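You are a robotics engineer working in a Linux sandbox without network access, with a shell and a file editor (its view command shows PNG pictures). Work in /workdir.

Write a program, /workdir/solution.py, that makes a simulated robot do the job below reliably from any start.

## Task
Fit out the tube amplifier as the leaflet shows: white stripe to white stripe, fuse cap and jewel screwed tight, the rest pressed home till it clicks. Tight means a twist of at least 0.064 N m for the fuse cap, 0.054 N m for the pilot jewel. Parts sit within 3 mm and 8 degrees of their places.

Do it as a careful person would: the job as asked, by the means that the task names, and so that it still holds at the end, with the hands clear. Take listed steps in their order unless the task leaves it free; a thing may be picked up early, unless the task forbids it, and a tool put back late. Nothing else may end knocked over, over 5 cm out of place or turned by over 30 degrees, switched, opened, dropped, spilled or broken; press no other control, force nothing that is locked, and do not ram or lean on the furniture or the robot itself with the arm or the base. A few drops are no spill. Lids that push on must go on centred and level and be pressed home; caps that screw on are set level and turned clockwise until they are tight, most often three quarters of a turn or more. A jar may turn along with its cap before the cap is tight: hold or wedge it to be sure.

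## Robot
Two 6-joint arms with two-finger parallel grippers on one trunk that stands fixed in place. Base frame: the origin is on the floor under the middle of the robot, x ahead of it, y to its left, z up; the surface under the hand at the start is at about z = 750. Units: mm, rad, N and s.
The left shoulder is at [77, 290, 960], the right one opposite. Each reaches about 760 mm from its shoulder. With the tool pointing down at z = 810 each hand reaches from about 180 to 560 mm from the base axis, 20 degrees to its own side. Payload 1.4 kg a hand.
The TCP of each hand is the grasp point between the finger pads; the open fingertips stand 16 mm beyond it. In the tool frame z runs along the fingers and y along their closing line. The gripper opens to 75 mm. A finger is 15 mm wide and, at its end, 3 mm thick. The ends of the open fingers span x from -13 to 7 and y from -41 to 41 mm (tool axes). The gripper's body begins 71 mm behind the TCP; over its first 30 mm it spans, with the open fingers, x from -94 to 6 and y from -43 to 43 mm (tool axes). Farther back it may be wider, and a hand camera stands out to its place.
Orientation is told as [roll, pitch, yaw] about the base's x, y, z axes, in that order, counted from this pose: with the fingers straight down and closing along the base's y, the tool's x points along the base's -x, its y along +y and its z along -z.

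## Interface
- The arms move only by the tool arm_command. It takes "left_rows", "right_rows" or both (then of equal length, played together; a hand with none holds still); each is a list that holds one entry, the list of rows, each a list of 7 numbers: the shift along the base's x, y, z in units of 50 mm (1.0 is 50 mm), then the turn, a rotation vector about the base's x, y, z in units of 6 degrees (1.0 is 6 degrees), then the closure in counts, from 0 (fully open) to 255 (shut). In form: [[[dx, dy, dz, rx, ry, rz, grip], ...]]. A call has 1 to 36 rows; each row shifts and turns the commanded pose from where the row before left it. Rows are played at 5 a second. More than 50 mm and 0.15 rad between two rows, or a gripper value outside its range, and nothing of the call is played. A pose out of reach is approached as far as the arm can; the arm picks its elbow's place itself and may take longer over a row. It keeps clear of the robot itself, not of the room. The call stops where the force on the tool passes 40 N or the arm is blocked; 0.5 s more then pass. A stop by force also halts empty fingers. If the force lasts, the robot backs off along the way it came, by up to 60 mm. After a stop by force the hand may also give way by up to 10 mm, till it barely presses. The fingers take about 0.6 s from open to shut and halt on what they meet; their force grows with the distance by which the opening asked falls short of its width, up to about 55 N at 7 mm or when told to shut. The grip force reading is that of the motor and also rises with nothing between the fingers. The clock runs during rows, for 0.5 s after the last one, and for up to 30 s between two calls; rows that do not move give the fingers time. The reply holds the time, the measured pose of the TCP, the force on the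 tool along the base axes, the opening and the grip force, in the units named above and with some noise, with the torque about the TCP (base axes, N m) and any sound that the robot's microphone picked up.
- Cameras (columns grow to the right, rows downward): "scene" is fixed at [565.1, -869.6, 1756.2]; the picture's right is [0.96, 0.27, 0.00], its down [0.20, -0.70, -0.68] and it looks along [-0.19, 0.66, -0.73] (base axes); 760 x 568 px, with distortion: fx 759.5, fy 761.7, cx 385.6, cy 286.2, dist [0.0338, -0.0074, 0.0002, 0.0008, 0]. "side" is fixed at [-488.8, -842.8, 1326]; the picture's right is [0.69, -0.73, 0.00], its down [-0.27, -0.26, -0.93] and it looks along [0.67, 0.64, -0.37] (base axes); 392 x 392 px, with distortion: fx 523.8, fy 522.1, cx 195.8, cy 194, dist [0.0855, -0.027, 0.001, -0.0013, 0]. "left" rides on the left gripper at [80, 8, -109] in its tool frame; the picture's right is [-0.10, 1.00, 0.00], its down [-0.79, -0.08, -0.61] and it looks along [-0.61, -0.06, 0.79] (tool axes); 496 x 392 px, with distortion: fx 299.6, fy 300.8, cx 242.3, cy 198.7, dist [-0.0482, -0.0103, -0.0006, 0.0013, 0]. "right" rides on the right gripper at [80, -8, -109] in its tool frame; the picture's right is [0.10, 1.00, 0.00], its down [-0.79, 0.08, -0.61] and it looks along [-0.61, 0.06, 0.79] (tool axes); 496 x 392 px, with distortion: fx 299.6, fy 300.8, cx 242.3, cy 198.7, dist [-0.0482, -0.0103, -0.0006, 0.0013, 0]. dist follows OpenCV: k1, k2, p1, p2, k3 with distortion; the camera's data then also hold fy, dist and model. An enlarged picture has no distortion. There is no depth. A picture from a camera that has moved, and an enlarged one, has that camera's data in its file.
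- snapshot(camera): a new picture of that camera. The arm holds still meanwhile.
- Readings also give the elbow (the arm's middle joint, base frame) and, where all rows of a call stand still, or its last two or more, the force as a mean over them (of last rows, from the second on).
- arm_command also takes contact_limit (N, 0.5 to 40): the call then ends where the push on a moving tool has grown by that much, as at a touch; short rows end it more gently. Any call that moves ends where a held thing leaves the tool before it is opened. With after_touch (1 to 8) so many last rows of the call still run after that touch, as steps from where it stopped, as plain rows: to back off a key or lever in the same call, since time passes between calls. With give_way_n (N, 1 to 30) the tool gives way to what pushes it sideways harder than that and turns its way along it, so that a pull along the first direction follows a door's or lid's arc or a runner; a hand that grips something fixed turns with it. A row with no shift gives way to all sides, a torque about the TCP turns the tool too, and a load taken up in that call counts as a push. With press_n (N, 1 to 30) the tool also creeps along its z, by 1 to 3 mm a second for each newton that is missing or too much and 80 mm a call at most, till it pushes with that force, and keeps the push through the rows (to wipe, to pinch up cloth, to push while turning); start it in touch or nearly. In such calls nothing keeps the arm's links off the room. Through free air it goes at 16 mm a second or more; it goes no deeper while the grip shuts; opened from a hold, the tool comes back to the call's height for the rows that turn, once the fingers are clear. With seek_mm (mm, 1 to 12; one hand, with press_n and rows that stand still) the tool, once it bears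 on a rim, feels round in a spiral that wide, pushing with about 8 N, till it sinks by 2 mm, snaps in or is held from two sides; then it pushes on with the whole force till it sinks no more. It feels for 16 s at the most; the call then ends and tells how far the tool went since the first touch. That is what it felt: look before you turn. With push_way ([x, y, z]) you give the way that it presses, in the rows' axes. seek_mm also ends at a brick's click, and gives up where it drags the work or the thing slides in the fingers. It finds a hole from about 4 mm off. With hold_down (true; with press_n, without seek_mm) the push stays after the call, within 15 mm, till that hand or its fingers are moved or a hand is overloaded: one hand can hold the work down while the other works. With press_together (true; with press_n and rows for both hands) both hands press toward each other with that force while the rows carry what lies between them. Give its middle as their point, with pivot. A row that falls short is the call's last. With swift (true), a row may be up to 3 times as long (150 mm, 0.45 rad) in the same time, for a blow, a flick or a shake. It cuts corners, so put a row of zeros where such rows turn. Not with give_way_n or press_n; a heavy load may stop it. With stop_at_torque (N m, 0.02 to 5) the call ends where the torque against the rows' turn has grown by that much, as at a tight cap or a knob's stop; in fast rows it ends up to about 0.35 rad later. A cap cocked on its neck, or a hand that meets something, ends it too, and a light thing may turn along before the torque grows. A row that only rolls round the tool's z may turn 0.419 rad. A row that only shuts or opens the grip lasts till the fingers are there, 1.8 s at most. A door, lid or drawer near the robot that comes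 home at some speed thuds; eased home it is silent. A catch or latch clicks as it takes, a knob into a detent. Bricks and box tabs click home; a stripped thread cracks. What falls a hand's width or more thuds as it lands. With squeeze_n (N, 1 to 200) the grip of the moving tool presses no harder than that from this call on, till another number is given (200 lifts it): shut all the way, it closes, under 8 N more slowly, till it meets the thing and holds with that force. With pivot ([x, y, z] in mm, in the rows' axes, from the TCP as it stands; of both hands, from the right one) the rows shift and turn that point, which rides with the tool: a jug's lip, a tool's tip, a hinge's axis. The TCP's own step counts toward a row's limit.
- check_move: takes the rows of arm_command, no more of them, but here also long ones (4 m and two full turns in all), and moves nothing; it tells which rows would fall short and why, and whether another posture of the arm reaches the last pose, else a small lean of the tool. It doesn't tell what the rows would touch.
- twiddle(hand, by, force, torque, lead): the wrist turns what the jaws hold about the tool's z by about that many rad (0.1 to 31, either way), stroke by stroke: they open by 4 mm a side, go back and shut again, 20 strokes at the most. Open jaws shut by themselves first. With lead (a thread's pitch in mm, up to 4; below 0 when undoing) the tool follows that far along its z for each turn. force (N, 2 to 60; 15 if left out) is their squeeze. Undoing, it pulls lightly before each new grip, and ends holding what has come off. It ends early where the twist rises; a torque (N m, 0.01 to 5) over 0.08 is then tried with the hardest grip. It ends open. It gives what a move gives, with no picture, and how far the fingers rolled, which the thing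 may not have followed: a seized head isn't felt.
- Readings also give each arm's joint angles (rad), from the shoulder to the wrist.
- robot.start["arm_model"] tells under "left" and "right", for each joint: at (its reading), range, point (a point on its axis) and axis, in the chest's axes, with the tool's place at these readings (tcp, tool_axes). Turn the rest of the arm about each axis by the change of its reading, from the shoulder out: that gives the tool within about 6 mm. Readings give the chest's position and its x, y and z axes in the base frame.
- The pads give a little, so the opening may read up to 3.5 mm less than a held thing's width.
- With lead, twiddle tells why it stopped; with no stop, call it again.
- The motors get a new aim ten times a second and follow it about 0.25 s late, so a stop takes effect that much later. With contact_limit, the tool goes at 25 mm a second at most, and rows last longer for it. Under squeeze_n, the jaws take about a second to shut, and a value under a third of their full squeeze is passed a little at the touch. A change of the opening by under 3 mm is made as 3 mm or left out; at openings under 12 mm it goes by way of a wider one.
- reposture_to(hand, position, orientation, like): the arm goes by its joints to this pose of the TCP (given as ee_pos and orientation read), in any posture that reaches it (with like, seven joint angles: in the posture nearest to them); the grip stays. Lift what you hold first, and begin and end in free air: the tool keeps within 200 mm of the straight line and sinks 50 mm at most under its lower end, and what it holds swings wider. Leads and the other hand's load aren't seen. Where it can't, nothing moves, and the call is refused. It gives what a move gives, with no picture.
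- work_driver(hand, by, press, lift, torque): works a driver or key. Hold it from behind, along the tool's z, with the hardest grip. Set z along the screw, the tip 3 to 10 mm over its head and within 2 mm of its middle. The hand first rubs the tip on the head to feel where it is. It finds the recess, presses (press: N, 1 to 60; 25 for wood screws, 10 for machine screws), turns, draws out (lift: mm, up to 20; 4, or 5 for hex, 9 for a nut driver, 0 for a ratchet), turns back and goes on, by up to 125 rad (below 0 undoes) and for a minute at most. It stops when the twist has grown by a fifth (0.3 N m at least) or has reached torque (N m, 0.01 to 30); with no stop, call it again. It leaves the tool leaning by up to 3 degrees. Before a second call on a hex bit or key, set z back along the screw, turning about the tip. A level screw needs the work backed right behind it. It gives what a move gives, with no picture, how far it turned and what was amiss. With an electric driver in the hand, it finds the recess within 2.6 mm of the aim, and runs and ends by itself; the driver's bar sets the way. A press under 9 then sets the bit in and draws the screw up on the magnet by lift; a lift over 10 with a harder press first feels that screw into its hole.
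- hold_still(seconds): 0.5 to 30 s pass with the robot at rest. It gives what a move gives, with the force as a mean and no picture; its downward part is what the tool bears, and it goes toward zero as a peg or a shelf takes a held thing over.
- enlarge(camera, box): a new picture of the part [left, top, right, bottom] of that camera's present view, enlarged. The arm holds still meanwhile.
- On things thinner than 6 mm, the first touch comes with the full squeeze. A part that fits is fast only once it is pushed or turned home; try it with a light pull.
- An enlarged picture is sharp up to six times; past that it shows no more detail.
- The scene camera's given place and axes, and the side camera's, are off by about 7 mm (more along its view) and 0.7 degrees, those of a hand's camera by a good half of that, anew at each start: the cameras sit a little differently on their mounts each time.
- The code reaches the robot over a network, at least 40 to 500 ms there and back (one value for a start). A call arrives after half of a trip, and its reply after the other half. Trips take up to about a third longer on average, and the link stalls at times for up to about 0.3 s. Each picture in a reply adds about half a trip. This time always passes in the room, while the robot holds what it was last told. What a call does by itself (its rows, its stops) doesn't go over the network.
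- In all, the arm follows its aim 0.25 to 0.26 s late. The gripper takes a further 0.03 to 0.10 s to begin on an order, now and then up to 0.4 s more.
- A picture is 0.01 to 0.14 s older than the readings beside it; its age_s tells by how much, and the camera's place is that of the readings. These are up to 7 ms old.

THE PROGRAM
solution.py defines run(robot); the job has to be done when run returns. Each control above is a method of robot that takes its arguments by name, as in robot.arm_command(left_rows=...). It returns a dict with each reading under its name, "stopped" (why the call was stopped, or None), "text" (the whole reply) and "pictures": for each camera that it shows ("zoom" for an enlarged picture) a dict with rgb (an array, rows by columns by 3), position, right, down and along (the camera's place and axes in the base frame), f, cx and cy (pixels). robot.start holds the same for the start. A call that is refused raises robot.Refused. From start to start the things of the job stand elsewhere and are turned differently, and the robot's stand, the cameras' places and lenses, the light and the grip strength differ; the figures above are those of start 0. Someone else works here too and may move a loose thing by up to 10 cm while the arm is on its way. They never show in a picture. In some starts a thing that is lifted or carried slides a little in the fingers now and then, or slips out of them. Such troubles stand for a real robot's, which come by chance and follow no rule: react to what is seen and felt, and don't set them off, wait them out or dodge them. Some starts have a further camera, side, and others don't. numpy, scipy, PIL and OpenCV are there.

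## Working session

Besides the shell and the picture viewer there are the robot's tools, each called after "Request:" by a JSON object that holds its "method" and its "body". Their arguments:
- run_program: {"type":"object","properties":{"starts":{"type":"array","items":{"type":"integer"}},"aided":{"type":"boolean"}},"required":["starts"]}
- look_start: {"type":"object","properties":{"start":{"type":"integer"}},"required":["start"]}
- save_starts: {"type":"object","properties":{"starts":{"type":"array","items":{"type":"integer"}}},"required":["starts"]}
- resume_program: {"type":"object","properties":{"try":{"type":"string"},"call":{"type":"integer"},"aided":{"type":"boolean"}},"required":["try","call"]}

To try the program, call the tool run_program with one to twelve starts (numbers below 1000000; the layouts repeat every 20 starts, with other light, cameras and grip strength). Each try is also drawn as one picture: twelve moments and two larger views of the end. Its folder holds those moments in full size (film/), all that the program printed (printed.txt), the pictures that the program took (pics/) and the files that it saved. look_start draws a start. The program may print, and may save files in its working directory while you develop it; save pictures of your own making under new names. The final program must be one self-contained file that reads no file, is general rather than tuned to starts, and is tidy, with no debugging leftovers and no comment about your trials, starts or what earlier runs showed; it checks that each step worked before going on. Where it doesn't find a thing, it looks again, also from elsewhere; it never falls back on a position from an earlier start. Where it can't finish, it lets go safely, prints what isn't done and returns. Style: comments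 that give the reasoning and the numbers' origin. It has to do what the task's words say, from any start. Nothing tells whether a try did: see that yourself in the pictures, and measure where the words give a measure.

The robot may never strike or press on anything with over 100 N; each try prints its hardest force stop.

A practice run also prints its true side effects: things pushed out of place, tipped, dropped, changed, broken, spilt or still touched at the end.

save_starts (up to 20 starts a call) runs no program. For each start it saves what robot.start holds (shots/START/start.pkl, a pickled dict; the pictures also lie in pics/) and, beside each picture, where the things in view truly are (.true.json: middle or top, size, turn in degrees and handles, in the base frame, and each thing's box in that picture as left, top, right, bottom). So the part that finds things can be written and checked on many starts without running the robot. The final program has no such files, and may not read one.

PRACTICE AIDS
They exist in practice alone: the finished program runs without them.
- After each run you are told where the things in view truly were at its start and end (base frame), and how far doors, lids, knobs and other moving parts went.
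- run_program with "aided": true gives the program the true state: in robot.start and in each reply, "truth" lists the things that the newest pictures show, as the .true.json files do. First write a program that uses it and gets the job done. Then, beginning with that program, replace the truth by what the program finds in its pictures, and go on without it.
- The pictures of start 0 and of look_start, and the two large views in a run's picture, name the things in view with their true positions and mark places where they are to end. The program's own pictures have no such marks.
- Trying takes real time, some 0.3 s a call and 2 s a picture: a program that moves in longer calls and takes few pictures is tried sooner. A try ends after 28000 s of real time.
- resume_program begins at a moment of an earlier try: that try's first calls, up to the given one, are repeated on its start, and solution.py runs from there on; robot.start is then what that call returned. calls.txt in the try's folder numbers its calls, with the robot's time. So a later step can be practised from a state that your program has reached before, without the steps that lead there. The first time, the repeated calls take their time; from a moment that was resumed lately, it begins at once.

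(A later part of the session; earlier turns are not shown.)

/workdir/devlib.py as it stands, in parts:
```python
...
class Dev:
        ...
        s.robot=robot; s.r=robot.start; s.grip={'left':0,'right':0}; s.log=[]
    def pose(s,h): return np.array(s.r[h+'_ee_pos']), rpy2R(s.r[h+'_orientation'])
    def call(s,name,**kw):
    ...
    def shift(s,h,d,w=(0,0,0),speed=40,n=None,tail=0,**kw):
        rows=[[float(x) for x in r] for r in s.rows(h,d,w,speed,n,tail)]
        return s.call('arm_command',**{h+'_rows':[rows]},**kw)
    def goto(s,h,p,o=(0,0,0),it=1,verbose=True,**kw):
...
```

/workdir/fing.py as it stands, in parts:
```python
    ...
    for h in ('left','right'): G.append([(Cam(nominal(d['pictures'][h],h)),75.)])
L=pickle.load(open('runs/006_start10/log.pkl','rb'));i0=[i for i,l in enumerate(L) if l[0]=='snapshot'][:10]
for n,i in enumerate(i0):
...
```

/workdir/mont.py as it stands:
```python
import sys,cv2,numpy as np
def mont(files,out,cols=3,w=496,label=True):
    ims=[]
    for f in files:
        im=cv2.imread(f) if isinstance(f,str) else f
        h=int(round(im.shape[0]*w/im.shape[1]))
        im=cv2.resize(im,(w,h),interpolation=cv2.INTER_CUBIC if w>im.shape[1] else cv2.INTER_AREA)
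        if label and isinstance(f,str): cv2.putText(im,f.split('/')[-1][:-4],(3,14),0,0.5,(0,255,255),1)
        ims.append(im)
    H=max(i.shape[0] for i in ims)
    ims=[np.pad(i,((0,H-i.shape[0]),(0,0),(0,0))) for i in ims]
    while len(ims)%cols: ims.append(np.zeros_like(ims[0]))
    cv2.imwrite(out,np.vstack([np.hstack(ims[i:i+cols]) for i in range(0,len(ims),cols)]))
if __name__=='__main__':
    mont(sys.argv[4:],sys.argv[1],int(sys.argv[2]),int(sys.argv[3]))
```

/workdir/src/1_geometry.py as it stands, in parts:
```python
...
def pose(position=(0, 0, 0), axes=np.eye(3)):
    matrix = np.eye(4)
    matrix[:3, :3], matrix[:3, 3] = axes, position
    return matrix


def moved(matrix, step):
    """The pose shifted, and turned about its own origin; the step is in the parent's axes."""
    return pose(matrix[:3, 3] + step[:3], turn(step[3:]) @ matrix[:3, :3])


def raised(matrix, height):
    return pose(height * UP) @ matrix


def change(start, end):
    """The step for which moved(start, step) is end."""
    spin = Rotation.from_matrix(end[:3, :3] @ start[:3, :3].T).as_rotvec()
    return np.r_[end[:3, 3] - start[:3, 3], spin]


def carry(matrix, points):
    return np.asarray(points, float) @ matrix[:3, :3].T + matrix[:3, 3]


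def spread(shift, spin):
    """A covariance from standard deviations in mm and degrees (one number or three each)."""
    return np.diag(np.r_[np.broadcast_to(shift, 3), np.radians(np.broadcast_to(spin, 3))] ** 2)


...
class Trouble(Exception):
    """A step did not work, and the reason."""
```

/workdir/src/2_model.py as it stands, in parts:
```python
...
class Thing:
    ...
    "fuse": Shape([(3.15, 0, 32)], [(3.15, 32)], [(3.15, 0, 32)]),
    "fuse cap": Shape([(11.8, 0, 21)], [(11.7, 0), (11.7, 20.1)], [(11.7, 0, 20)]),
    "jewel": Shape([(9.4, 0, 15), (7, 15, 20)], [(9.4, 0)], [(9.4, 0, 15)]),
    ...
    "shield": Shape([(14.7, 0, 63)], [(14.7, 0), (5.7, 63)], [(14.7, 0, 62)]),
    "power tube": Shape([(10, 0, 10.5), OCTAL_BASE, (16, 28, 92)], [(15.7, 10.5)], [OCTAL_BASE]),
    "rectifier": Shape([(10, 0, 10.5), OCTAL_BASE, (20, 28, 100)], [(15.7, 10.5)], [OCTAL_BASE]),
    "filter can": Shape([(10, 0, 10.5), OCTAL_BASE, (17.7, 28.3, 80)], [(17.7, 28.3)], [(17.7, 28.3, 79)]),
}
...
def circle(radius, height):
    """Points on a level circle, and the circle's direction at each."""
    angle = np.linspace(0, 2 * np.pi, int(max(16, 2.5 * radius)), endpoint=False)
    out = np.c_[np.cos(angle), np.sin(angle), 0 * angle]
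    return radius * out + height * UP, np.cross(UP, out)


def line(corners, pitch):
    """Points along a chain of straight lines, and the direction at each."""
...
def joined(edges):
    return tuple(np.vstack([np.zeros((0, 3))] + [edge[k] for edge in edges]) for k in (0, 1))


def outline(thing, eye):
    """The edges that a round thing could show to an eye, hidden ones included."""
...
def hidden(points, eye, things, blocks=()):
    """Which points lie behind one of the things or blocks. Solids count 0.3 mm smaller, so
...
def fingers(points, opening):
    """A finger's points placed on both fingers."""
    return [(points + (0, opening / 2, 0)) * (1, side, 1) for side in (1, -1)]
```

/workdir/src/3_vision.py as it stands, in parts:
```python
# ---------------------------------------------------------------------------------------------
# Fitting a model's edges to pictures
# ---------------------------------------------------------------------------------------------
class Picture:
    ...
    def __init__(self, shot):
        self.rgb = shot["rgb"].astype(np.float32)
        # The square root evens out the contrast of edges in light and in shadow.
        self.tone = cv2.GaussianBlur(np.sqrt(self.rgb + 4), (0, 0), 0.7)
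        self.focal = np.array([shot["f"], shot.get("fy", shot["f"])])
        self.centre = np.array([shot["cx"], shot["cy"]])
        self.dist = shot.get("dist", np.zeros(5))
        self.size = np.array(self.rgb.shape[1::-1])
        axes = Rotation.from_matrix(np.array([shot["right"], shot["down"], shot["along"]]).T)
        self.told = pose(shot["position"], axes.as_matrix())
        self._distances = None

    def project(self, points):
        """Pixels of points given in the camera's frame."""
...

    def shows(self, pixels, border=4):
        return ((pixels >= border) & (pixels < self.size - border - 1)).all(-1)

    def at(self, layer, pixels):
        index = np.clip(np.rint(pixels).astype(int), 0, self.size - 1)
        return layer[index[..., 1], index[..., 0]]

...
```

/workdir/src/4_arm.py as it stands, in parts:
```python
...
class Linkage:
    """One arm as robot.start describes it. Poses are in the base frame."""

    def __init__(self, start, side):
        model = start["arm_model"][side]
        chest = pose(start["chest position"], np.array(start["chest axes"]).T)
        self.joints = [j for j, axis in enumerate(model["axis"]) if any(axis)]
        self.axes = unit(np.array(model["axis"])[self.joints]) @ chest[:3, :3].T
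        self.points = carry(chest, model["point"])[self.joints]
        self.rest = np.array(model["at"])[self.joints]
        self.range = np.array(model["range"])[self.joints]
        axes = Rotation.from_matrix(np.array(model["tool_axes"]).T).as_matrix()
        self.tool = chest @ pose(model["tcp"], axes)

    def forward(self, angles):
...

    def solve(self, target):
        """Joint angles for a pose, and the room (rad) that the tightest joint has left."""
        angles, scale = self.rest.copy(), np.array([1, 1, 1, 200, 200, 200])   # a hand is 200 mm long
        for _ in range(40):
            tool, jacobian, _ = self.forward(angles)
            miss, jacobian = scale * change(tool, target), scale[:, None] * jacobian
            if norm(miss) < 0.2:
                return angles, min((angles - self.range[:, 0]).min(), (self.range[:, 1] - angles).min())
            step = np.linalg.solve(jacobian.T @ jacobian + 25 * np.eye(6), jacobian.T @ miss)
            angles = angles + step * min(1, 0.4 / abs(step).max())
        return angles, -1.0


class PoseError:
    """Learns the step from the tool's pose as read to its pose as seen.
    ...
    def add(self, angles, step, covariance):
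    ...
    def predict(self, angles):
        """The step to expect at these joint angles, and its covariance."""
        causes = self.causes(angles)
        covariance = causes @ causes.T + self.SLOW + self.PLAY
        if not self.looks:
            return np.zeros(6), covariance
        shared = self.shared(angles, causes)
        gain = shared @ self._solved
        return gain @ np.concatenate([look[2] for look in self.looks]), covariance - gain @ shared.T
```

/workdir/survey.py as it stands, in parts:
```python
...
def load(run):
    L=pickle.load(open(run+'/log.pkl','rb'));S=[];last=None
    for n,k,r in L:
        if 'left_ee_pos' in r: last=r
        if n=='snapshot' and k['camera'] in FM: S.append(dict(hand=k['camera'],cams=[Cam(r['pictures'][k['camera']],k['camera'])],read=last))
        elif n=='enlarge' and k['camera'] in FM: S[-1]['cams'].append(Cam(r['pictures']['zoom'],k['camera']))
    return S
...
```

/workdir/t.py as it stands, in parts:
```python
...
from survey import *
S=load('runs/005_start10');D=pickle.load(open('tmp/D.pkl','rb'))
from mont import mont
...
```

```bash
cd /workdir; ls runs/005_start10/pics/*_right.png runs/005_start10/pics/*_left.png | tr '\n' ' '; python3 mont.py tmp/a.png 3 496 $(ls runs/005_start10/pics/*_right.png | sed -n '2p;4p;7p') $(ls runs/005_start10/pics/*_left.png | sed -n '2p;4p;7p')
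```

```text
runs/005_start10/pics/000_left.png runs/005_start10/pics/000_right.png runs/005_start10/pics/005_right.png runs/005_start10/pics/012_right.png runs/005_start10/pics/019_right.png runs/005_start10/pics/026_right.png runs/005_start10/pics/033_right.png runs/005_start10/pics/040_right.png runs/005_start10/pics/047_right.png runs/005_start10/pics/054_right.png runs/005_start10/pics/061_right.png runs/005_start10/pics/069_left.png runs/005_start10/pics/076_left.png runs/005_start10/pics/083_left.png runs/005_start10/pics/090_left.png runs/005_start10/pics/097_left.png runs/005_start10/pics/104_left.png runs/005_start10/pics/111_left.png runs/005_start10/pics/118_left.png runs/005_start10/pics/125_left.png 
```

View /workdir/tmp/a.png

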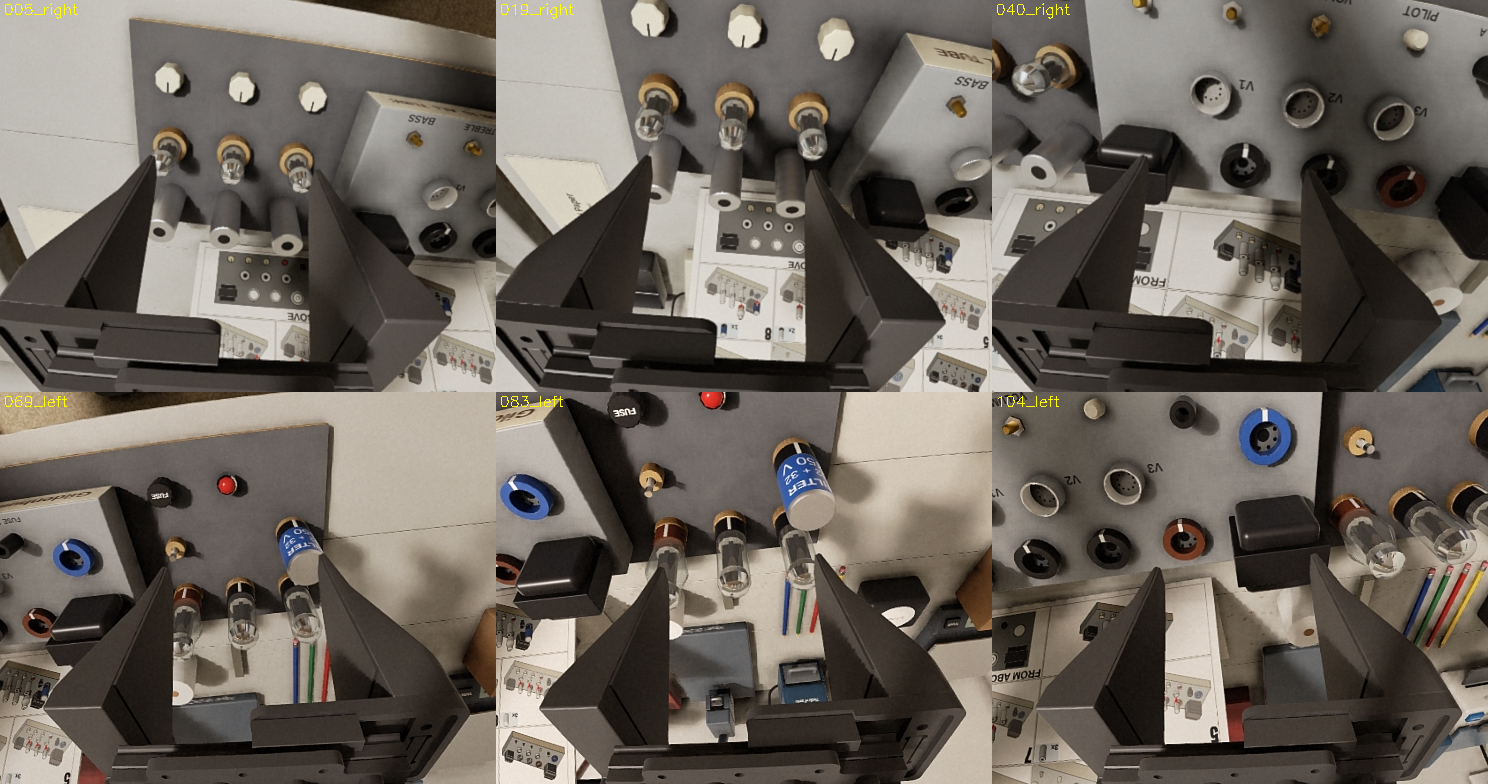

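```bash
cd /workdir; python3 - <<'E'
import re
s=open('src/4_arm.py').read()
s=s.replace('''    """One arm as robot.start describes it. Poses are in the base frame."""

    def __init__(self, start, side):
        model = start["arm_model"][side]
        chest = pose(start["chest position"], np.array(start["chest axes"]).T)
''','''    """One arm as robot.start describes it. `base` is the robot's base in the working frame."""

    def __init__(self, start, side, base):
        model = start["arm_model"][side]
        chest = base @ pose(start["chest position"], np.array(start["chest axes"]).T)
''')
open('src/4_arm.py','w').write(s)
E
cat > src/5_bench.py <<'E'

# ---------------------------------------------------------------------------------------------
# The bench: everything below works in the chassis frame
# ---------------------------------------------------------------------------------------------
STRAIGHT_EDGES = joined([line(corners + corners[:1], 6) for corners in (DECK_CORNERS, BOARD_CORNERS)])


class Bench:
    """Where the robot stands as seen from the chassis, and what stands on chassis and board."""

    def __init__(self, chassis):
        self.base = inv(chassis)
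        self.things = list(SOCKETS.values())

    def edges(self, eye, in_front=()):
        """The edges of all that stands still, as far as an eye can see them."""
        points, ways = joined([STRAIGHT_EDGES] + [outline(thing, eye) for thing in self.things])
        shown = ~hidden(points, eye, self.things + list(in_front), BLOCKS)
        return points[shown], ways[shown]


def in_view(pictures, placing, points, ways):
    """For each picture, the points of a placed model that it shows."""
    spots = carry(placing, points)
    views = []
    for picture in pictures:
        pixels = picture.project(spots)
        shown = (spots[:, 2] > 30) & picture.shows(pixels) & (picture.at(picture.covered, pixels) == 0)
        views.append((picture, points[shown], ways[shown]))
    return views


def place_camera(pictures, camera, pivot, covariance, edges, coarse=True):
    """Corrects a camera's pose by the edges in its pictures. It gives the fit, whose step
    (about the pivot) is the camera's, and the corrected pose."""
    def edges_in_view(placing):
        points, ways = edges(pivot + inv(placing)[:3, 3])
        return in_view(pictures, placing, points - pivot, ways)

    found = fit(edges_in_view, inv(camera) @ pose(pivot), covariance, coarse)
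    undone = inv(moved(np.eye(4), found.step))
    found.step = change(np.eye(4), undone)
    return found, pose(pivot) @ undone @ pose(-pivot) @ camera


def place_thing(pictures, camera, thing, covariance, others=(), blocks=(), coarse=True):
    """Corrects a thing's pose by its edges. The covariance is in the thing's own frame."""
    def edges_in_view(placing):
        placed = Thing(thing.shape, camera @ placing)
        points, ways = outline(placed, camera[:3, 3])
        shown = ~hidden(points, camera[:3, 3], [placed, *others], blocks)
        return in_view(pictures, placing, carry(inv(placed.pose), points[shown]), ways[shown] @ placed.pose[:3, :3])

    found = fit(edges_in_view, inv(camera) @ thing.pose, covariance, coarse)
    return found, thing.pose @ moved(np.eye(4), found.step)
E
python3 - <<'E'
s=open('/workdir/src/3_vision.py').read()
s=s.replace('''        self._distances = None

    def project''','''        self.covered = np.zeros(self.rgb.shape[:2], np.uint8)    # by the gripper
        self._distances = None

    def project''')
s=s.replace('''    def shows(self''','''    def cover(self, points):
        """Marks the hull of these points, and 2 mm around it, as hidden by the gripper."""
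        hull = cv2.convexHull(np.rint(self.project(points)).astype(np.int32))
        cv2.fillConvexPoly(self.covered, hull, 1)
        cv2.polylines(self.covered, [hull], True, 1, int(4 * self.focal[0] / points[:, 2].max()))

    def shows(self''')
open('/workdir/src/3_vision.py','w').write(s)
E
cat > src/6_hand.py <<'E'

# ---------------------------------------------------------------------------------------------
# One hand with its camera
# ---------------------------------------------------------------------------------------------
class Hand:
    def __init__(self, robot, bench, side):
        self.robot, self.bench, self.side = robot, bench, side
        self.reply = robot.start
        self.linkage = Linkage(robot.start, side, bench.base)
        self.error = PoseError(self.linkage)
        self.last_look = None                    # (joint angles, what the learnt error missed there)
        self.closure = 0
        self.held = None                         # a Thing whose pose is in the tool frame
        camera = Picture(robot.start["pictures"][side]).told
        self.mount = inv(self.read) @ bench.base @ camera

    # --- readings ---
    def reading(self, name):
        return np.array(self.reply[f"{self.side}_{name}"], float)

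    @property
    def angles(self):
        return self.reading("joint angles")[self.linkage.joints]

    @property
    def read(self):
        axes = Rotation.from_euler("xyz", self.reading("orientation")).as_matrix() @ FINGERS_DOWN
        return self.bench.base @ pose(self.reading("ee_pos"), axes)

    def offset(self, angles):
        """The step from read to true pose. Near the last look, that look counts in full."""
        step = self.error.predict(angles)[0]
        if self.last_look:
            step = step + self.last_look[1] * np.exp(-0.5 * (norm(angles - self.last_look[0]) / 0.3) ** 2)
        return step

    @property
    def tool(self):
        """The best estimate of the tool's true pose."""
        return moved(self.read, self.offset(self.angles))

    # --- moving ---
    def call(self, control, **arguments):
        self.reply = getattr(self.robot, control)(**arguments)
        return self.reply

    def rows(self, step, speed=150.0, rest=0):
        """Rows that make a step at a speed (mm/s; a turn counts with a 250 mm lever)."""
        count = int(np.clip(np.ceil(max(norm(step[:3]), 250 * norm(step[3:])) / (0.2 * speed)), 1, 36 - rest))
        in_base = np.reshape(step, (2, 3)) @ self.bench.base[:3, :3] / count
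        row = np.r_[in_base[0] / 50, in_base[1] / np.radians(6)].tolist()
        return [row + [self.closure]] * count + [[0.0] * 6 + [self.closure]] * rest

    def play(self, rows, **options):
        return self.call("arm_command", **{f"{self.side}_rows": [rows]}, **options)

    def set_opening(self, width, **options):
        self.closure = int(np.clip(round(255 * (1 - width / 75)), 0, 255))
        self.play(self.rows(np.zeros(6), rest=2), **options)

    def miss(self, goal):
        """The step of the read pose that brings the true pose to the goal."""
        angles = self.linkage.solve(moved(goal, -self.offset(self.angles)), self.angles)[0]
        return change(self.read, moved(goal, -self.offset(angles)))

    def go(self, goal, within=5.0, speed=150.0, tries=6):
        """Moves the tool to a pose. Friction leaves the arm short of each command by a few mm,
        so what is left over is commanded again."""
        for _ in range(tries):
            step = self.miss(goal)
            if max(norm(step[:3]), 80 * norm(step[3:])) < within:
                return
            reply = self.play(self.rows(step, speed, rest=1))
            if reply["stopped"] or "out of reach" in reply["text"]:
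                raise Trouble(f"the {self.side} arm was stopped on its way ({reply['stopped'] or 'out of reach'})")

    # --- seeing ---
    def picture(self, about=None, width=100.0):
        """The camera's whole view, or an enlargement of so many mm about a point (tool frame)."""
        if about is None:
            picture = Picture(self.robot.snapshot(camera=self.side)["pictures"][self.side])
        else:
            whole = Picture(self.robot.start["pictures"][self.side])
            spot = carry(inv(self.mount), about)
            half = np.minimum(whole.size / whole.size[0] * whole.focal[0] * width / 2 / spot[2], whole.size / 2 - 1)
            middle = np.clip(whole.project(spot), half, whole.size - 1 - half)
            box = np.rint(np.r_[middle - half, middle + half]).astype(int).tolist()
            picture = Picture(self.robot.enlarge(camera=self.side, box=box)["pictures"]["zoom"])
        body = [(x, y, -58) for x in (6, -94) for y in (-70, 70)]
        for corners in fingers(np.vstack([FINGER_FAR, FINGER_NEAR, FINGER_ROOT]), self.reading("opening")) + [body]:
            picture.cover(carry(inv(self.mount), corners))
        return picture

    def look(self, about=None, width=100.0):
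        """Takes pictures, finds the tool's true pose from the bench's edges in them, and gives them."""
        self.play(self.rows(np.zeros(6), rest=1))    # the arm creeps for a moment after a move
        pictures = [self.picture()]
        if about is not None:
            pictures.append(self.picture(carry(inv(self.tool), about), width))
        guess, covariance = self.tool, 2 * self.error.predict(self.angles)[1]
        in_front = [Thing(self.held.shape, guess @ self.held.pose)] if self.held else []
        found, camera = place_camera(pictures, guess @ self.mount, guess[:3, 3], covariance,
                                     lambda eye: self.bench.edges(eye, in_front))
        if found.share > 0.4 and found.count > 60:
            step = change(self.read, camera @ inv(self.mount))
            self.error.add(self.angles, step, inv(found.information / 4 + inv(4 * covariance)))
            self.last_look = self.angles, step - self.error.predict(self.angles)[0]
        return pictures

    def calibrate(self):
        """Finds how the camera sits on the gripper from the fingers' outline. The mount is told
        only to about 4 mm and 0.4 degrees; several openings tell depth from sideways shift."""
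        edges = joined([line(FINGER_FAR, 2), line(FINGER_NEAR, 2)])
        shots = []
        for width in (18, 45, 75):
            self.set_opening(width)
            points = np.vstack(fingers(edges[0], self.reading("opening")))
            ways = np.vstack(fingers(edges[1], 0))
            for picture in (self.picture(), self.picture((0, 0, 0), width + 50)):
                picture.covered[:] = 0
                shots.append((picture, points - self.mount[:3, 3], ways))
        found = fit(lambda placing: [in_view([picture], placing, points, ways)[0] for picture, points, ways in shots],
                    inv(self.mount) @ pose(self.mount[:3, 3]), spread(4, 0.35))
        if found.share < 0.5:
            raise Trouble(f"the {self.side} camera does not show its fingers clearly")
        self.mount = pose(self.mount[:3, 3]) @ inv(moved(np.eye(4), found.step)) @ pose(-self.mount[:3, 3]) @ self.mount
E
sed -i 's/def solve(self, target):/def solve(self, target, start=None):/; s/angles, scale = self.rest.copy(), np.array(\[1, 1, 1, 200, 200, 200\])   # a hand is 200 mm long/angles = self.rest if start is None else start\n        scale = np.array([1, 1, 1, 200, 200, 200])                   # a hand is 200 mm long/' src/4_arm.py
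cat > dev.py <<'E'

# ======================= development only =======================
import pickle, os, time, traceback
np.set_printoptions(precision=2, suppress=True, linewidth=200)
class Rec:
    def __init__(s, robot):
        s.robot = robot; s.start = robot.start; s.log = []; s.Refused = robot.Refused
    def __getattr__(s, name):
        def f(**kw):
            r = getattr(s.robot, name)(**kw)
            for p in r.get('pictures', {}).values(): p['n'] = len(s.log) + 1
            s.log.append((name, kw, r)); return r
        return f
    def save(s):
        L = [(n, kw, {k: ({c: {a: b for a, b in p.items() if a != 'rgb'} for c, p in v.items()} if k == 'pictures' else v) for k, v in r.items()}) for n, kw, r in s.log]
        pickle.dump((s.start, L), open('log.pkl', 'wb'))
REC = None
def deg(step): return np.r_[step[:3], np.degrees(step[3:])]
OVER = [0]
def overlay(views, placing, tag, out='.'):
    ims = []
    for pic, pts, ways in views:
        im = cv2.resize(np.clip(pic.rgb[..., ::-1], 0, 255).astype(np.uint8), None, fx=1.5, fy=1.5, interpolation=cv2.INTER_CUBIC)
        for u in pic.project(carry(placing, pts)):
            cv2.circle(im, tuple(np.round(((u + .5) * 1.5 - .5) * 16).astype(int)), 12, (0, 255, 0), -1, cv2.LINE_AA, 4)
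        ims.append(im)
    H = max(i.shape[0] for i in ims)
    ims = [np.pad(i, ((0, H - i.shape[0]), (0, 0), (0, 0))) for i in ims][:4]
    OVER[0] += 1
    cv2.imwrite(f'{out}/ov{OVER[0]:03d}_{tag}.jpg', np.hstack(ims), [cv2.IMWRITE_JPEG_QUALITY, 88])
_fit = fit
OUT = '.'; VERB = True; DRAW = True
def fit(edges_in_view, guess, covariance, coarse=True):
    import sys
    t = time.time(); r = _fit(edges_in_view, guess, covariance, coarse)
    who = sys._getframe(1).f_code.co_name + '/' + sys._getframe(2).f_code.co_name
    placing = guess @ moved(np.eye(4), r.step)
    if DRAW: overlay(edges_in_view(placing), placing, who.replace('/', '-'), OUT)
    sd = deg(np.sqrt(np.diag(inv(r.information + inv(covariance)))))
    if VERB: print(f'   fit ov{OVER[0]:03d} #{len(REC.log) if REC else 0} {who} step {deg(r.step)} sd {sd} share {r.share:.2f} n {r.count} {time.time() - t:.1f}s')
    return r
def show(h, tag=''):
    r = h.reply; T = h.tool
    e = np.degrees(Rotation.from_matrix(T[:3, :3] @ FINGERS_DOWN).as_euler('xyz'))
    print(f"#{len(REC.log)} {tag} t {r['time_s']} tool {T[:3, 3]} {e} F {h.reading('force')} T {h.reading('wrist_torque')} op {h.reading('opening')} gf {h.reading('gripper_force')} {r['stopped'] or ''}")
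def said(h):
    print('   SAID:', ' | '.join(l for l in h.reply['text'].split('\n') if not l.startswith(('left_', 'right_', 'chest', 'time_s'))))
TRUE_PARTS = [('fuse', 388, 195), ('fuse cap', 328, 195), ('jewel', 328, 257)] + [('knob', 328, y) for y in (-235, -297, -359)] + \
    [('preamp tube', 392, y) for y in (-235, -297, -359)] + [('shield', 456, y) for y in (-235, -297, -359)] + \
    [('power tube', 454, 257), ('power tube', 454, 319), ('filter can', 388, 319), ('rectifier', 454, 195)]
def true_bench():
    b = Bench(pose((392, -20, 759.8))); parts = []
    for k, x, y in TRUE_PARTS:
        t = Thing(SHAPES[k], pose((x - 392, y + 20, 0))); t.kind = k; parts.append(t); b.things.append(t)
        if k in RINGS: b.things.append(Thing(RINGS[k], t.pose.copy()))
    return b, parts
def run(robot):
    global REC
    REC = Rec(robot)
    try: main(REC)
    except Exception: traceback.print_exc(); print(traceback.format_exc())
    finally: REC.save()
E
cat > off1.py <<'E'
import glob
exec(''.join(open(f).read() for f in sorted(glob.glob('src/*.py'))));exec(open('dev.py').read())
OUT='tmp/ov';os.makedirs(OUT,exist_ok=True)
for f in glob.glob(OUT+'/*'): os.remove(f)
L=pickle.load(open('runs/005_start10/log.pkl','rb'));D=pickle.load(open('tmp/D.pkl','rb'))
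class R: pass
r=R();r.start=pickle.load(open('shots/10/start.pkl','rb'))
b,parts=true_bench();H={s:Hand(r,b,s) for s in('left','right')}
print(H['left'].mount,H['right'].mount)
k=0
for i,(n,kw,rep) in enumerate(L):
    if n=='snapshot':
        h=H[kw['camera']];h.reply=L[i-1][2]
        h.play=lambda *a,**k:None
        r.snapshot=lambda **k:rep
        h.look();print(kw,h.read[:3,3],'off',deg(change(h.read,h.tool)),'BA',deg(D[k])[3:]);k+=1
E
python3 off1.py
```

```text
[[  -0.1    -0.79   -0.61   79.95]
 [   1.     -0.08   -0.06    7.51]
 [   0.     -0.61    0.79 -109.68]
 [   0.      0.      0.      1.  ]] [[   0.1    -0.79   -0.61   80.68]
 [   1.      0.08    0.06   -7.45]
 [  -0.     -0.61    0.79 -109.1 ]
 [   0.      0.      0.      1.  ]]
   fit ov001 #0 place_camera/look step [-2.87 -3.84  2.53  1.39 -1.74 -1.29] sd [0.29 0.22 0.23 0.06 0.11 0.04] share 0.88 n 958 0.3s
{'camera': 'right'} [ -62.1 -276.1  164.1] off [ 2.71  3.84 -2.71 -1.39  1.74  1.29] BA [-1.31  1.91  1.44]
   fit ov002 #0 place_camera/look step [-1.09  1.49 -2.4  -0.17 -0.03 -0.02] sd [0.32 0.24 0.2  0.11 0.15 0.05] share 0.87 n 547 0.2s
{'camera': 'right'} [  17.2 -275.8  137.7] off [ 3.08  4.25 -2.47 -1.18  1.81  1.31] BA [-1.33  1.89  1.38]
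   fit ov003 #0 place_camera/look step [-0.75  0.05  0.25  0.07 -0.26 -0.07] sd [0.2  0.17 0.18 0.06 0.1  0.05] share 0.86 n 746 0.2s
{'camera': 'right'} [ -51.3 -277.6  138.6] off [ 2.92  3.8  -4.87 -1.44  2.    0.94] BA [-1.46  2.14  0.92]
   fit ov004 #0 place_camera/look step [-1.43  2.28  0.28  0.43  0.09  0.15] sd [0.18 0.15 0.13 0.04 0.09 0.03] share 0.86 n 1099 0.2s
{'camera': 'right'} [ -63.5 -171.5  150.5] off [ 4.28 -0.57 -3.34 -2.24  1.23  1.14] BA [-2.23  1.27  1.19]
   fit ov005 #0 place_camera/look step [-0.62  0.65  1.57  0.37  0.15  0.02] sd [0.15 0.13 0.1  0.04 0.08 0.02] share 0.85 n 1008 0.2s
{'camera': 'right'} [-50.4 -70.3 141.4] off [ 5.72 -2.67 -5.07 -2.8   0.66  1.12] BA [-2.77  0.77  1.19]
   fit ov006 #0 place_camera/look step [ 1.61 -0.45  0.13  0.01  0.17 -0.11] sd [0.17 0.11 0.1  0.05 0.1  0.03] share 0.85 n 887 0.2s
{'camera': 'right'} [  5.5 -68.9 140.7] off [ 3.86 -0.55 -4.96 -2.59  0.76  1.3 ] BA [-2.62  0.97  1.39]
   fit ov007 #0 place_camera/look step [ 0.57  1.35 -0.16  0.42  0.05  0.03] sd [0.15 0.13 0.11 0.07 0.11 0.05] share 0.85 n 652 0.2s
{'camera': 'right'} [  9.6 -22.4 136.4] off [ 4.73 -3.36 -6.31 -3.32  0.47  0.81] BA [-3.28  0.96  0.86]
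   fit ov008 #0 place_camera/look step [ 1.85 -0.83  1.18  0.45  0.16 -0.  ] sd [0.13 0.08 0.12 0.03 0.07 0.03] share 0.85 n 1072 0.2s
{'camera': 'right'} [-50.7  19.4 140.4] off [ 4.56 -3.55 -7.57 -3.64 -0.09  0.73] BA [-3.6   0.19  0.82]
   fit ov009 #0 place_camera/look step [ 0.14 -1.03 -0.29  0.17 -0.18 -0.41] sd [0.12 0.12 0.12 0.04 0.07 0.03] share 0.87 n 1052 0.2s
{'camera': 'right'} [-64.  -95.9 139.2] off [ 4.71 -2.15 -5.5  -3.21  0.85  1.13] BA [-3.27  0.99  1.09]
   fit ov010 #0 place_camera/look step [ 2.97 -6.24 -0.94 -2.95 -3.93  0.07] sd [0.37 0.32 0.27 0.09 0.12 0.05] share 0.90 n 742 0.2s
{'camera': 'left'} [-61.  278.8 181.9] off [-2.88  6.18  1.46  2.95  3.93 -0.07] BA [2.93 4.03 0.  ]
   fit ov011 #0 place_camera/look step [-0.46  2.31 -3.44 -0.02  0.    0.23] sd [0.35 0.45 0.21 0.15 0.12 0.05] share 0.89 n 618 0.2s
{'camera': 'left'} [ 17.3 275.6 177.8] off [-2.92  3.32  1.88  2.85  3.97 -0.3 ] BA [ 2.89  4.08 -0.18]
   fit ov012 #0 place_camera/look step [ 1.29 -0.32  2.12 -0.23 -0.38 -0.  ] sd [0.29 0.32 0.2  0.1  0.11 0.07] share 0.92 n 593 0.2s
{'camera': 'left'} [-31.4 278.1 168.7] off [-4.82  6.03 -5.48  2.71  4.23  0.55] BA [2.76 4.33 0.72]
   fit ov013 #0 place_camera/look step [-1.77 -0.21 -0.01 -0.41  0.26 -0.08] sd [0.22 0.19 0.17 0.05 0.09 0.03] share 0.91 n 1042 0.2s
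{'camera': 'left'} [-62.9 191.  172.3] off [-0.41 10.37  0.62  4.25  2.79 -0.05] BA [ 4.17  3.   -0.01]
   fit ov014 #0 place_camera/look step [-0.8  -0.08  0.75 -0.25 -0.06 -0.03] sd [0.16 0.11 0.11 0.03 0.08 0.02] share 0.91 n 1109 0.2s
{'camera': 'left'} [-51.3 109.4 149.7] off [ 1.85 12.52 -0.36  4.93  2.11 -0.12] BA [ 4.88  2.27 -0.12]
   fit ov015 #0 place_camera/look step [ 2.13  0.01 -0.14 -0.02 -0.1   0.08] sd [0.18 0.1  0.09 0.03 0.09 0.02] share 0.91 n 1067 0.2s
{'camera': 'left'} [  6.6  86.9 161.7] off [-0.65 11.18 -1.87  4.8   2.41 -0.05] BA [ 4.79  2.7  -0.07]
   fit ov016 #0 place_camera/look step [-0.96 -1.48  1.17 -0.24 -0.   -0.15] sd [0.14 0.1  0.09 0.04 0.09 0.03] share 0.93 n 702 0.2s
{'camera': 'left'} [  9.1  22.6 136.8] off [ 1.84 15.63 -6.2   5.31  1.75  0.53] BA [5.3  1.96 0.51]
   fit ov017 #0 place_camera/look step [-0.81 -1.77  0.49 -0.36  0.02 -0.04] sd [0.11 0.08 0.12 0.03 0.07 0.02] share 0.89 n 1018 0.2s
{'camera': 'left'} [-50.4  21.4 138.6] off [ 4.17 18.92 -6.24  5.68  1.36  0.63] BA [5.65 1.44 0.65]
   fit ov018 #0 place_camera/look step [ 1.32  3.09  0.47 -0.05 -0.13  0.25] sd [0.11 0.1  0.11 0.03 0.06 0.03] share 0.90 n 1161 0.2s
{'camera': 'left'} [-63.8  96.8 142.8] off [ 1.66 14.89 -6.32  5.19  1.84  0.37] BA [5.17 1.91 0.36]Traceback (most recent call last):
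  File "/workdir/off1.py", line 13, in <module>
    h=H[kw['camera']];h.reply=L[i-1][2]
      ~^^^^^^^^^^^^^^
KeyError: 'scene'
```

```bash
cd /workdir; cat > build.sh <<'E'
#!/bin/bash
# ./build.sh exp.py -> dev build ; ./build.sh -> final build
cd /workdir
if [ -n "$1" ]; then cat src/*.py dev.py "$@" > solution.py; else cat src/*.py > solution.py; fi
python3 -c "import ast;ast.parse(open('/workdir/solution.py').read())"
E
chmod +x build.sh
cat > exp.py <<'E'
PAD=np.array([-2,0,6.])
def attitude(tilt,yaw): return Rotation.from_euler('xyz',[0,-tilt,yaw],degrees=True).as_matrix()@FINGERS_DOWN
def grasp_pose(p,tilt,yaw): return pose(p,attitude(tilt,yaw))@pose(-PAD)
def pick(h,part,height,tilt,yaw,squeeze=30,lift=40):
    b=h.bench
    h.set_opening(2*part.shape.radius+20)
    g=grasp_pose(part.pose[:3,3]+height*UP,tilt,yaw)
    top=raised(h.tool,0);top[2,3]=max(top[2,3],150);h.go(top,8)
    up=g.copy();up[2,3]=150;h.go(up,8);h.look()
    h.go(raised(g,35),2);pics=h.look(part.pose[:3,3]+20*UP,90);show(h,'hover')
    h.go(raised(g,35),1)
    h.go(g,1,speed=60);show(h,'down');h.look(part.pose[:3,3]+20*UP,90);show(h,'looked');print('miss',deg(change(h.tool,g)))
    h.go(g,1,speed=60);show(h,'down')
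    h.set_opening(0,squeeze_n=squeeze);show(h,'shut');said(h)
    pics=h.look(part.pose[:3,3]+20*UP,90);show(h,'looked')
    f,P=place_thing(pics,h.tool@h.mount,part,spread((1,1,.5),(1,1,.01)),[t for t in b.things if t is not part],coarse=False)
    b.things.remove(part);h.held=Thing(part.shape,inv(h.tool)@P);print('in hand',h.held.pose[:3,3])
    h.play(h.rows(np.r_[0,0,lift,0,0,0],40,1));show(h,'lifted');said(h)
    h.picture(h.held.pose[:3,3]+h.held.pose[:3,2]*part.shape.height/2,part.shape.height*1.1+20)
def hover(h,sock,z):
    g=pose(sock.pose[:3,3]+z*UP)@inv(h.held.pose)
    top=h.tool;top[2,3]=g[2,3]+45;h.go(top,8);h.go(raised(g,45),4);h.look()
    h.go(raised(g,8),1.5)
    for i in range(2):
        h.look(sock.pose[:3,3]+z*UP,70);print('miss',deg(change(h.tool,g)))
        h.go(g,.6,speed=40);show(h,'aligned')
    h.look(sock.pose[:3,3]+z*UP,70);print('miss',deg(change(h.tool,g)))
def press(h,n,rows=10,**kw):
    h.play([[0.]*6+[h.closure]]*rows,press_n=n,push_way=[0,0,-1],**kw);show(h,f'press {n}');said(h)
    print('   part',(h.tool@h.held.pose)[:3,3],(h.tool@h.held.pose)[:3,2])
def main(robot):
    b,parts=true_bench();L,R=Hand(robot,b,'left'),Hand(robot,b,'right')
    L.go(pose((-92,350,240),FINGERS_DOWN),20)
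    R.reply=L.reply;R.calibrate();print(R.mount);R.look()
    h=R
    pick(h,parts[6],40,20,0)
    s=SOCKETS['V1'];hover(h,s,17)
    for n in (5,12,20,30):
        press(h,n);h.look(s.pose[:3,3]+20*UP,80);print('   part',(h.tool@h.held.pose)[:3,3],(h.tool@h.held.pose)[:3,2])
    h.set_opening(45);show(h,'open');h.held=None;h.look(s.pose[:3,3]+20*UP,80)
    h.play(h.rows(np.r_[0,0,50,0,0,0],60,1));h.look(s.pose[:3,3]+20*UP,100)
E
./build.sh exp.py
```

```text
(no output)
```

Request:
{"method": "run_program", "body": {"starts": [10]}}

```text
start 10: the program ran to its end; ended at 112 s after 85 calls; force stops 0; side effects: none; picture: runs/008_start10/film.png
truly, at the start (base frame, mm): mains fuse middle [388.0, 195.0, 776.0], turned -90.0 degrees; fuse cap middle [328.0, 195.0, 770.0], turned -90.0 degrees; pilot jewel middle [328.0, 257.0, 770.0], turned -90.0 degrees; amplifier knob middle [328.0, -235.0, 768.0], turned -90.0 degrees; amplifier knob middle [328.0, -297.0, 768.0], turned -90.0 degrees; amplifier knob middle [328.0, -359.0, 768.0], turned -90.0 degrees; preamp tube middle [392.0, -235.0, 788.0], turned -90.0 degrees; preamp tube middle [392.0, -297.0, 788.0], turned -90.0 degrees; preamp tube middle [392.0, -359.0, 788.0], turned -90.0 degrees; tube shield middle [456.0, -235.0, 791.0], turned -90.0 degrees; tube shield middle [456.0, -297.0, 791.0], turned -90.0 degrees; tube shield middle [456.0, -359.0, 791.0], turned -90.0 degrees; rectifier tube middle [454.0, 195.0, 810.0], turned -90.0 degrees; power tube middle [454.0, 257.0, 806.0], turned -90.0 degrees; power tube middle [454.0, 319.0, 806.0], turned -90.0 degrees; filter can middle [388.0, 319.0, 800.0], turned -90.0 degrees
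truly, at the end (base frame, mm): mains fuse middle [388.0, 195.0, 776.0], turned -90.0 degrees; fuse cap middle [328.0, 195.0, 770.0], turned -90.0 degrees; pilot jewel middle [328.0, 257.0, 770.0], turned -90.0 degrees; amplifier knob middle [328.0, -235.0, 768.0], turned -90.0 degrees; amplifier knob middle [328.0, -297.0, 768.0], turned -90.0 degrees; amplifier knob middle [328.0, -359.0, 768.0], turned -90.0 degrees; preamp tube middle [384.0, -110.0, 836.0], turned -89.0 degrees; preamp tube middle [392.0, -297.0, 788.0], turned -90.0 degrees; preamp tube middle [392.0, -359.0, 788.0], turned -90.0 degrees; tube shield middle [456.0, -235.0, 791.0], turned -90.0 degrees; tube shield middle [456.0, -297.0, 791.0], turned -90.0 degrees; tube shield middle [456.0, -359.0, 791.0], turned -90.0 degrees; rectifier tube middle [454.0, 195.0, 810.0], turned -90.0 degrees; power tube middle [454.0, 257.0, 806.0], turned -90.0 degrees; power tube middle [454.0, 319.0, 806.0], turned -90.0 degrees; filter can middle [388.0, 319.0, 800.0], turned -90.0 degrees
.3s
miss [-0.14 -1.07 -1.84 -0.19  0.37 -0.2 ]
#58 aligned t 75.3 tool [-12.26 -89.3  104.99] [ -0.25 -19.65  -0.42] F [-1.6 -0.8  0.5] T [ 0.02 -0.01 -0.01] op 20.8 gf 25.9 
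   fit ov011 #61 place_camera/look step [-0.05 -0.16 -0.41 -0.01 -0.06 -0.02] sd [0.07 0.04 0.06 0.03 0.05 0.02] share 0.86 n 888 0.3s
miss [-0.29 -0.72 -0.56  0.17 -0.14  0.15]
#62 press 5 t 81.2 tool [-11.65 -89.71  90.85] [ -0.38 -19.46  -0.23] F [0.  0.5 5.9] T [-0.05  0.05 -0.02] op 20.8 gf 26.2 
   SAID: right joints allow a turn about the tool's z of: [1.396, -2.793]
   part [ -7.36 -90.19  47.99] [0.   0.01 1.  ]
   fit ov012 #65 place_camera/look step [ 0.21 -0.27 -0.35  0.11  0.04  0.02] sd [0.06 0.04 0.06 0.03 0.05 0.02] share 0.82 n 845 0.3s
   part [ -7.53 -90.    48.35] [0.   0.01 1.  ]
#66 press 12 t 87.2 tool [-11.56 -89.34  90.19] [ -0.49 -19.71   0.02] F [-1.7 -0.3 12. ] T [-0.1   0.12 -0.01] op 20.8 gf 26.3 
   SAID: right joints allow a turn about the tool's z of: [1.396, -2.793]
   part [ -7.07 -89.87  47.35] [0.   0.01 1.  ]
   fit ov013 #69 place_camera/look step [ 0.3   0.12 -0.91 -0.03 -0.02  0.  ] sd [0.06 0.04 0.06 0.03 0.05 0.02] share 0.85 n 841 0.3s
   part [ -7.39 -89.96  48.25] [0.   0.01 1.  ]
#70 press 20 t 93.1 tool [-12.07 -89.77  89.88] [ -0.28 -19.96   0.3 ] F [-4.4 -0.3 20.1] T [-0.22  0.2  -0.02] op 20.8 gf 26.2 
   SAID: right joints allow a turn about the tool's z of: [1.396, -2.793]
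   part [ -7.39 -90.12  47.06] [-0.  0.  1.]
   fit ov014 #73 place_camera/look step [-0.27 -0.23 -1.07  0.02  0.09 -0.08] sd [0.06 0.04 0.06 0.03 0.05 0.02] share 0.84 n 842 0.3s
   part [ -7.16 -89.9   48.14] [-0.01  0.    1.  ]
#74 press 30 t 99.0 tool [-12.51 -89.56  87.37] [ -0.3  -20.22   0.51] F [-7.7 -4.6 29.4] T [-0.09  0.2  -0.03] op 20.8 gf 27.0 
   SAID: right joints allow a turn about the tool's z of: [1.396, -2.793] | heard: snap
   part [ -7.64 -89.91  44.57] [-0.01  0.    1.  ]
   fit ov015 #77 place_camera/look step [-0.09  0.41 -2.42 -0.16  0.33 -0.09] sd [0.06 0.04 0.06 0.03 0.05 0.02] share 0.85 n 837 0.3s
   part [ -7.32 -90.2   47.01] [-0.01  0.    1.  ]
#78 open t 103.8 tool [ -7.75 -87.2   67.85] [  0.41 -20.96   0.43] F [-4.1 -0.6 15.8] T [-0.51  0.1  -0.1 ] op 44.8 gf 0.2 
   fit ov016 #81 place_camera/look step [ 0.19 -0.42  3.49  0.23 -0.32 -0.  ] sd [0.06 0.03 0.05 0.03 0.05 0.03] share 0.76 n 806 0.3s
   fit ov017 #85 place_camera/look step [ 0.34 -0.17  1.78 -0.02 -0.19  0.04] sd [0.05 0.04 0.05 0.03 0.05 0.02] share 0.80 n 979 0.3s
```

```bash
cd /workdir/runs/008_start10; head -40 printed.txt; ls *.jpg; python3 ../../mont.py ../../tmp/a.png 1 1488 ov001*.jpg ov007*.jpg ov011*.jpg
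```

```text
   fit ov001 #10 calibrate/main step [ 3.24 -3.45 -5.4  -0.16 -0.1   0.14] sd [0.17 0.16 0.15 0.05 0.09 0.06] share 0.91 n 668 0.5s
[[   0.1    -0.79   -0.61   77.46]
 [   0.99    0.08    0.06   -4.02]
 [   0.     -0.61    0.79 -103.69]
 [   0.      0.      0.      1.  ]]
   fit ov002 #12 place_camera/look step [-1.14  3.68 -1.34  2.47 -0.81 -1.14] sd [0.42 0.26 0.22 0.05 0.11 0.03] share 0.85 n 1404 0.2s
   fit ov003 #16 place_camera/look step [ 1.31 -1.46  0.13 -0.28 -0.18 -0.32] sd [0.22 0.15 0.12 0.05 0.1  0.04] share 0.85 n 770 0.2s
   fit ov004 #21 place_camera/look step [-1.42  1.53  0.21  0.01 -0.09 -0.01] sd [0.08 0.05 0.08 0.03 0.08 0.03] share 0.84 n 706 0.3s
#21 hover t 25.4 tool [  -2.2  -216.08   78.84] [  0.02 -20.27  -0.23] F [-0.2  0.   0.7] T [0.02 0.03 0.  ] op 42.6 gf 0.0 
#26 down t 34.2 tool [  -4.02 -214.38   44.51] [ -0.11 -20.03   0.1 ] F [0.3 0.1 0.7] T [0.02 0.05 0.03] op 42.6 gf 0.0 
   fit ov005 #29 place_camera/look step [-0.23  0.32  0.32  0.01 -0.13  0.09] sd [0.06 0.03 0.07 0.03 0.06 0.04] share 0.85 n 549 0.3s
#29 looked t 35.5 tool [  -3.79 -214.7    44.2 ] [ -0.12 -19.89   0.07] F [-0.7 -0.5  0.5] T [-0.03  0.    0.07] op 42.6 gf 0.1 
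miss [-0.14 -0.3   0.75  0.11 -0.11 -0.03]
#29 down t 35.5 tool [  -3.79 -214.7    44.2 ] [ -0.12 -19.89   0.07] F [-0.7 -0.5  0.5] T [-0.03  0.    0.07] op 42.6 gf 0.1 
#30 shut t 39.7 tool [  -4.69 -214.83   42.83] [ -0.02 -19.74  -0.33] F [-0.3 -0.4 -0.2] T [-0.01  0.02  0.01] op 20.8 gf 26.9 
   SAID: right joints allow a turn about the tool's z of: [1.92, -2.443]
   fit ov006 #33 place_camera/look step [-0.29 -0.32 -0.02 -0.   -0.04 -0.  ] sd [0.06 0.04 0.07 0.03 0.08 0.04] share 0.86 n 501 0.3s
#33 looked t 41.0 tool [  -4.41 -214.51   42.85] [ -0.02 -19.7   -0.32] F [-0.7  0.4  0.3] T [-0.01  0.03  0.01] op 20.8 gf 26.6 
   fit ov007 #33 place_thing/pick step [0.07 0.27 0.   0.03 0.03 0.  ] sd [0.71 0.28 0.5  0.89 0.98 0.01] share 0.92 n 12 0.0s
in hand [10.22 -0.18 41.85]
#34 lifted t 44.8 tool [  -5.95 -214.39   79.6 ] [ -0.11 -19.26  -0.17] F [ 0.1 -0.8 -0.8] T [ 0.   -0.04 -0.01] op 20.8 gf 27.0 
   SAID: right joints allow a turn about the tool's z of: [1.92, -2.443]
   fit ov008 #40 place_camera/look step [-1.22  2.96  0.26  0.43 -0.13  0.11] sd [0.18 0.14 0.11 0.04 0.09 0.04] share 0.84 n 849 0.2s
   fit ov009 #44 place_camera/look step [-0.    0.13  0.51  0.01 -0.01 -0.05] sd [0.07 0.04 0.07 0.03 0.05 0.02] share 0.82 n 923 0.3s
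miss [ 0.34  1.27 -7.29  0.11  0.03  0.27]
#50 aligned t 65.6 tool [-11.76 -89.19 107.12] [  0.12 -20.03  -0.31] F [ 0.9  0.4 -0.5] T [ 0.01  0.02 -0.01] op 20.8 gf 27.0 
   fit ov010 #53 place_camera/look step [ 0.51 -0.5   0.44 -0.03  0.07 -0.15] sd [0.07 0.04 0.06 0.03 0.05 0.02] share 0.85 n 890 0.3s
miss [-0.14 -1.07 -1.84 -0.19  0.37 -0.2 ]
#58 aligned t 75.3 tool [-12.26 -89.3  104.99] [ -0.25 -19.65  -0.42] F [-1.6 -0.8  0.5] T [ 0.02 -0.01 -0.01] op 20.8 gf 25.9 
   fit ov011 #61 place_camera/look step [-0.05 -0.16 -0.41 -0.01 -0.06 -0.02] sd [0.07 0.04 0.06 0.03 0.05 0.02] share 0.86 n 888 0.3s
miss [-0.29 -0.72 -0.56  0.17 -0.14  0.15]
#62 press 5 t 81.2 tool [-11.65 -89.71  90.85] [ -0.38 -19.46  -0.23] F [0.  0.5 5.9] T [-0.05  0.05 -0.02] op 20.8 gf 26.2 
   SAID: right joints allow a turn about the tool's z of: [1.396, -2.793]
   part [ -7.36 -90.19  47.99] [0.   0.01 1.  ]
   fit ov012 #65 place_camera/look step [ 0.21 -0.27 -0.35  0.11  0.04  0.02] sd [0.06 0.04 0.06 0.03 0.05 0.02] share 0.82 n 845 0.3s
   part [ -7.53 -90.    48.35] [0.   0.01 1.  ]
#66 press 12 t 87.2 tool [-11.56 -89.34  90.19] [ -0.49 -19.71   0.02] F [-1.7 -0.3 12. ] T [-0.1   0.12 -0.01] op 20.8 gf 26.3 
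   SAID: right joints allow a turn about the tool's z of: [1.396, -2.793]
   part [ -7.07 -89.87  47.35] [0.   0.01 1.  ]
   fit ov013 #69 place_camera/look step [ 0.3   0.12 -0.91 -0.03 -0.02  0.  ] sd [0.06 0.04 0.06 0.03 0.05 0.02] share 0.85 n 841 0.3s
ov001_calibrate-main.jpg
ov002_place_camera-look.jpg
ov003_place_camera-look.jpg
ov004_place_camera-look.jpg
ov005_place_camera-look.jpg
ov006_place_camera-look.jpg
ov007_place_thing-pick.jpg
ov008_place_camera-look.jpg
ov009_place_camera-look.jpg
ov010_place_camera-look.jpg
ov011_place_camera-look.jpg
ov012_place_camera-look.jpg
ov013_place_camera-look.jpg
ov014_place_camera-look.jpg
ov015_place_camera-look.jpg
ov016_place_camera-look.jpg
ov017_place_camera-look.jpg
```

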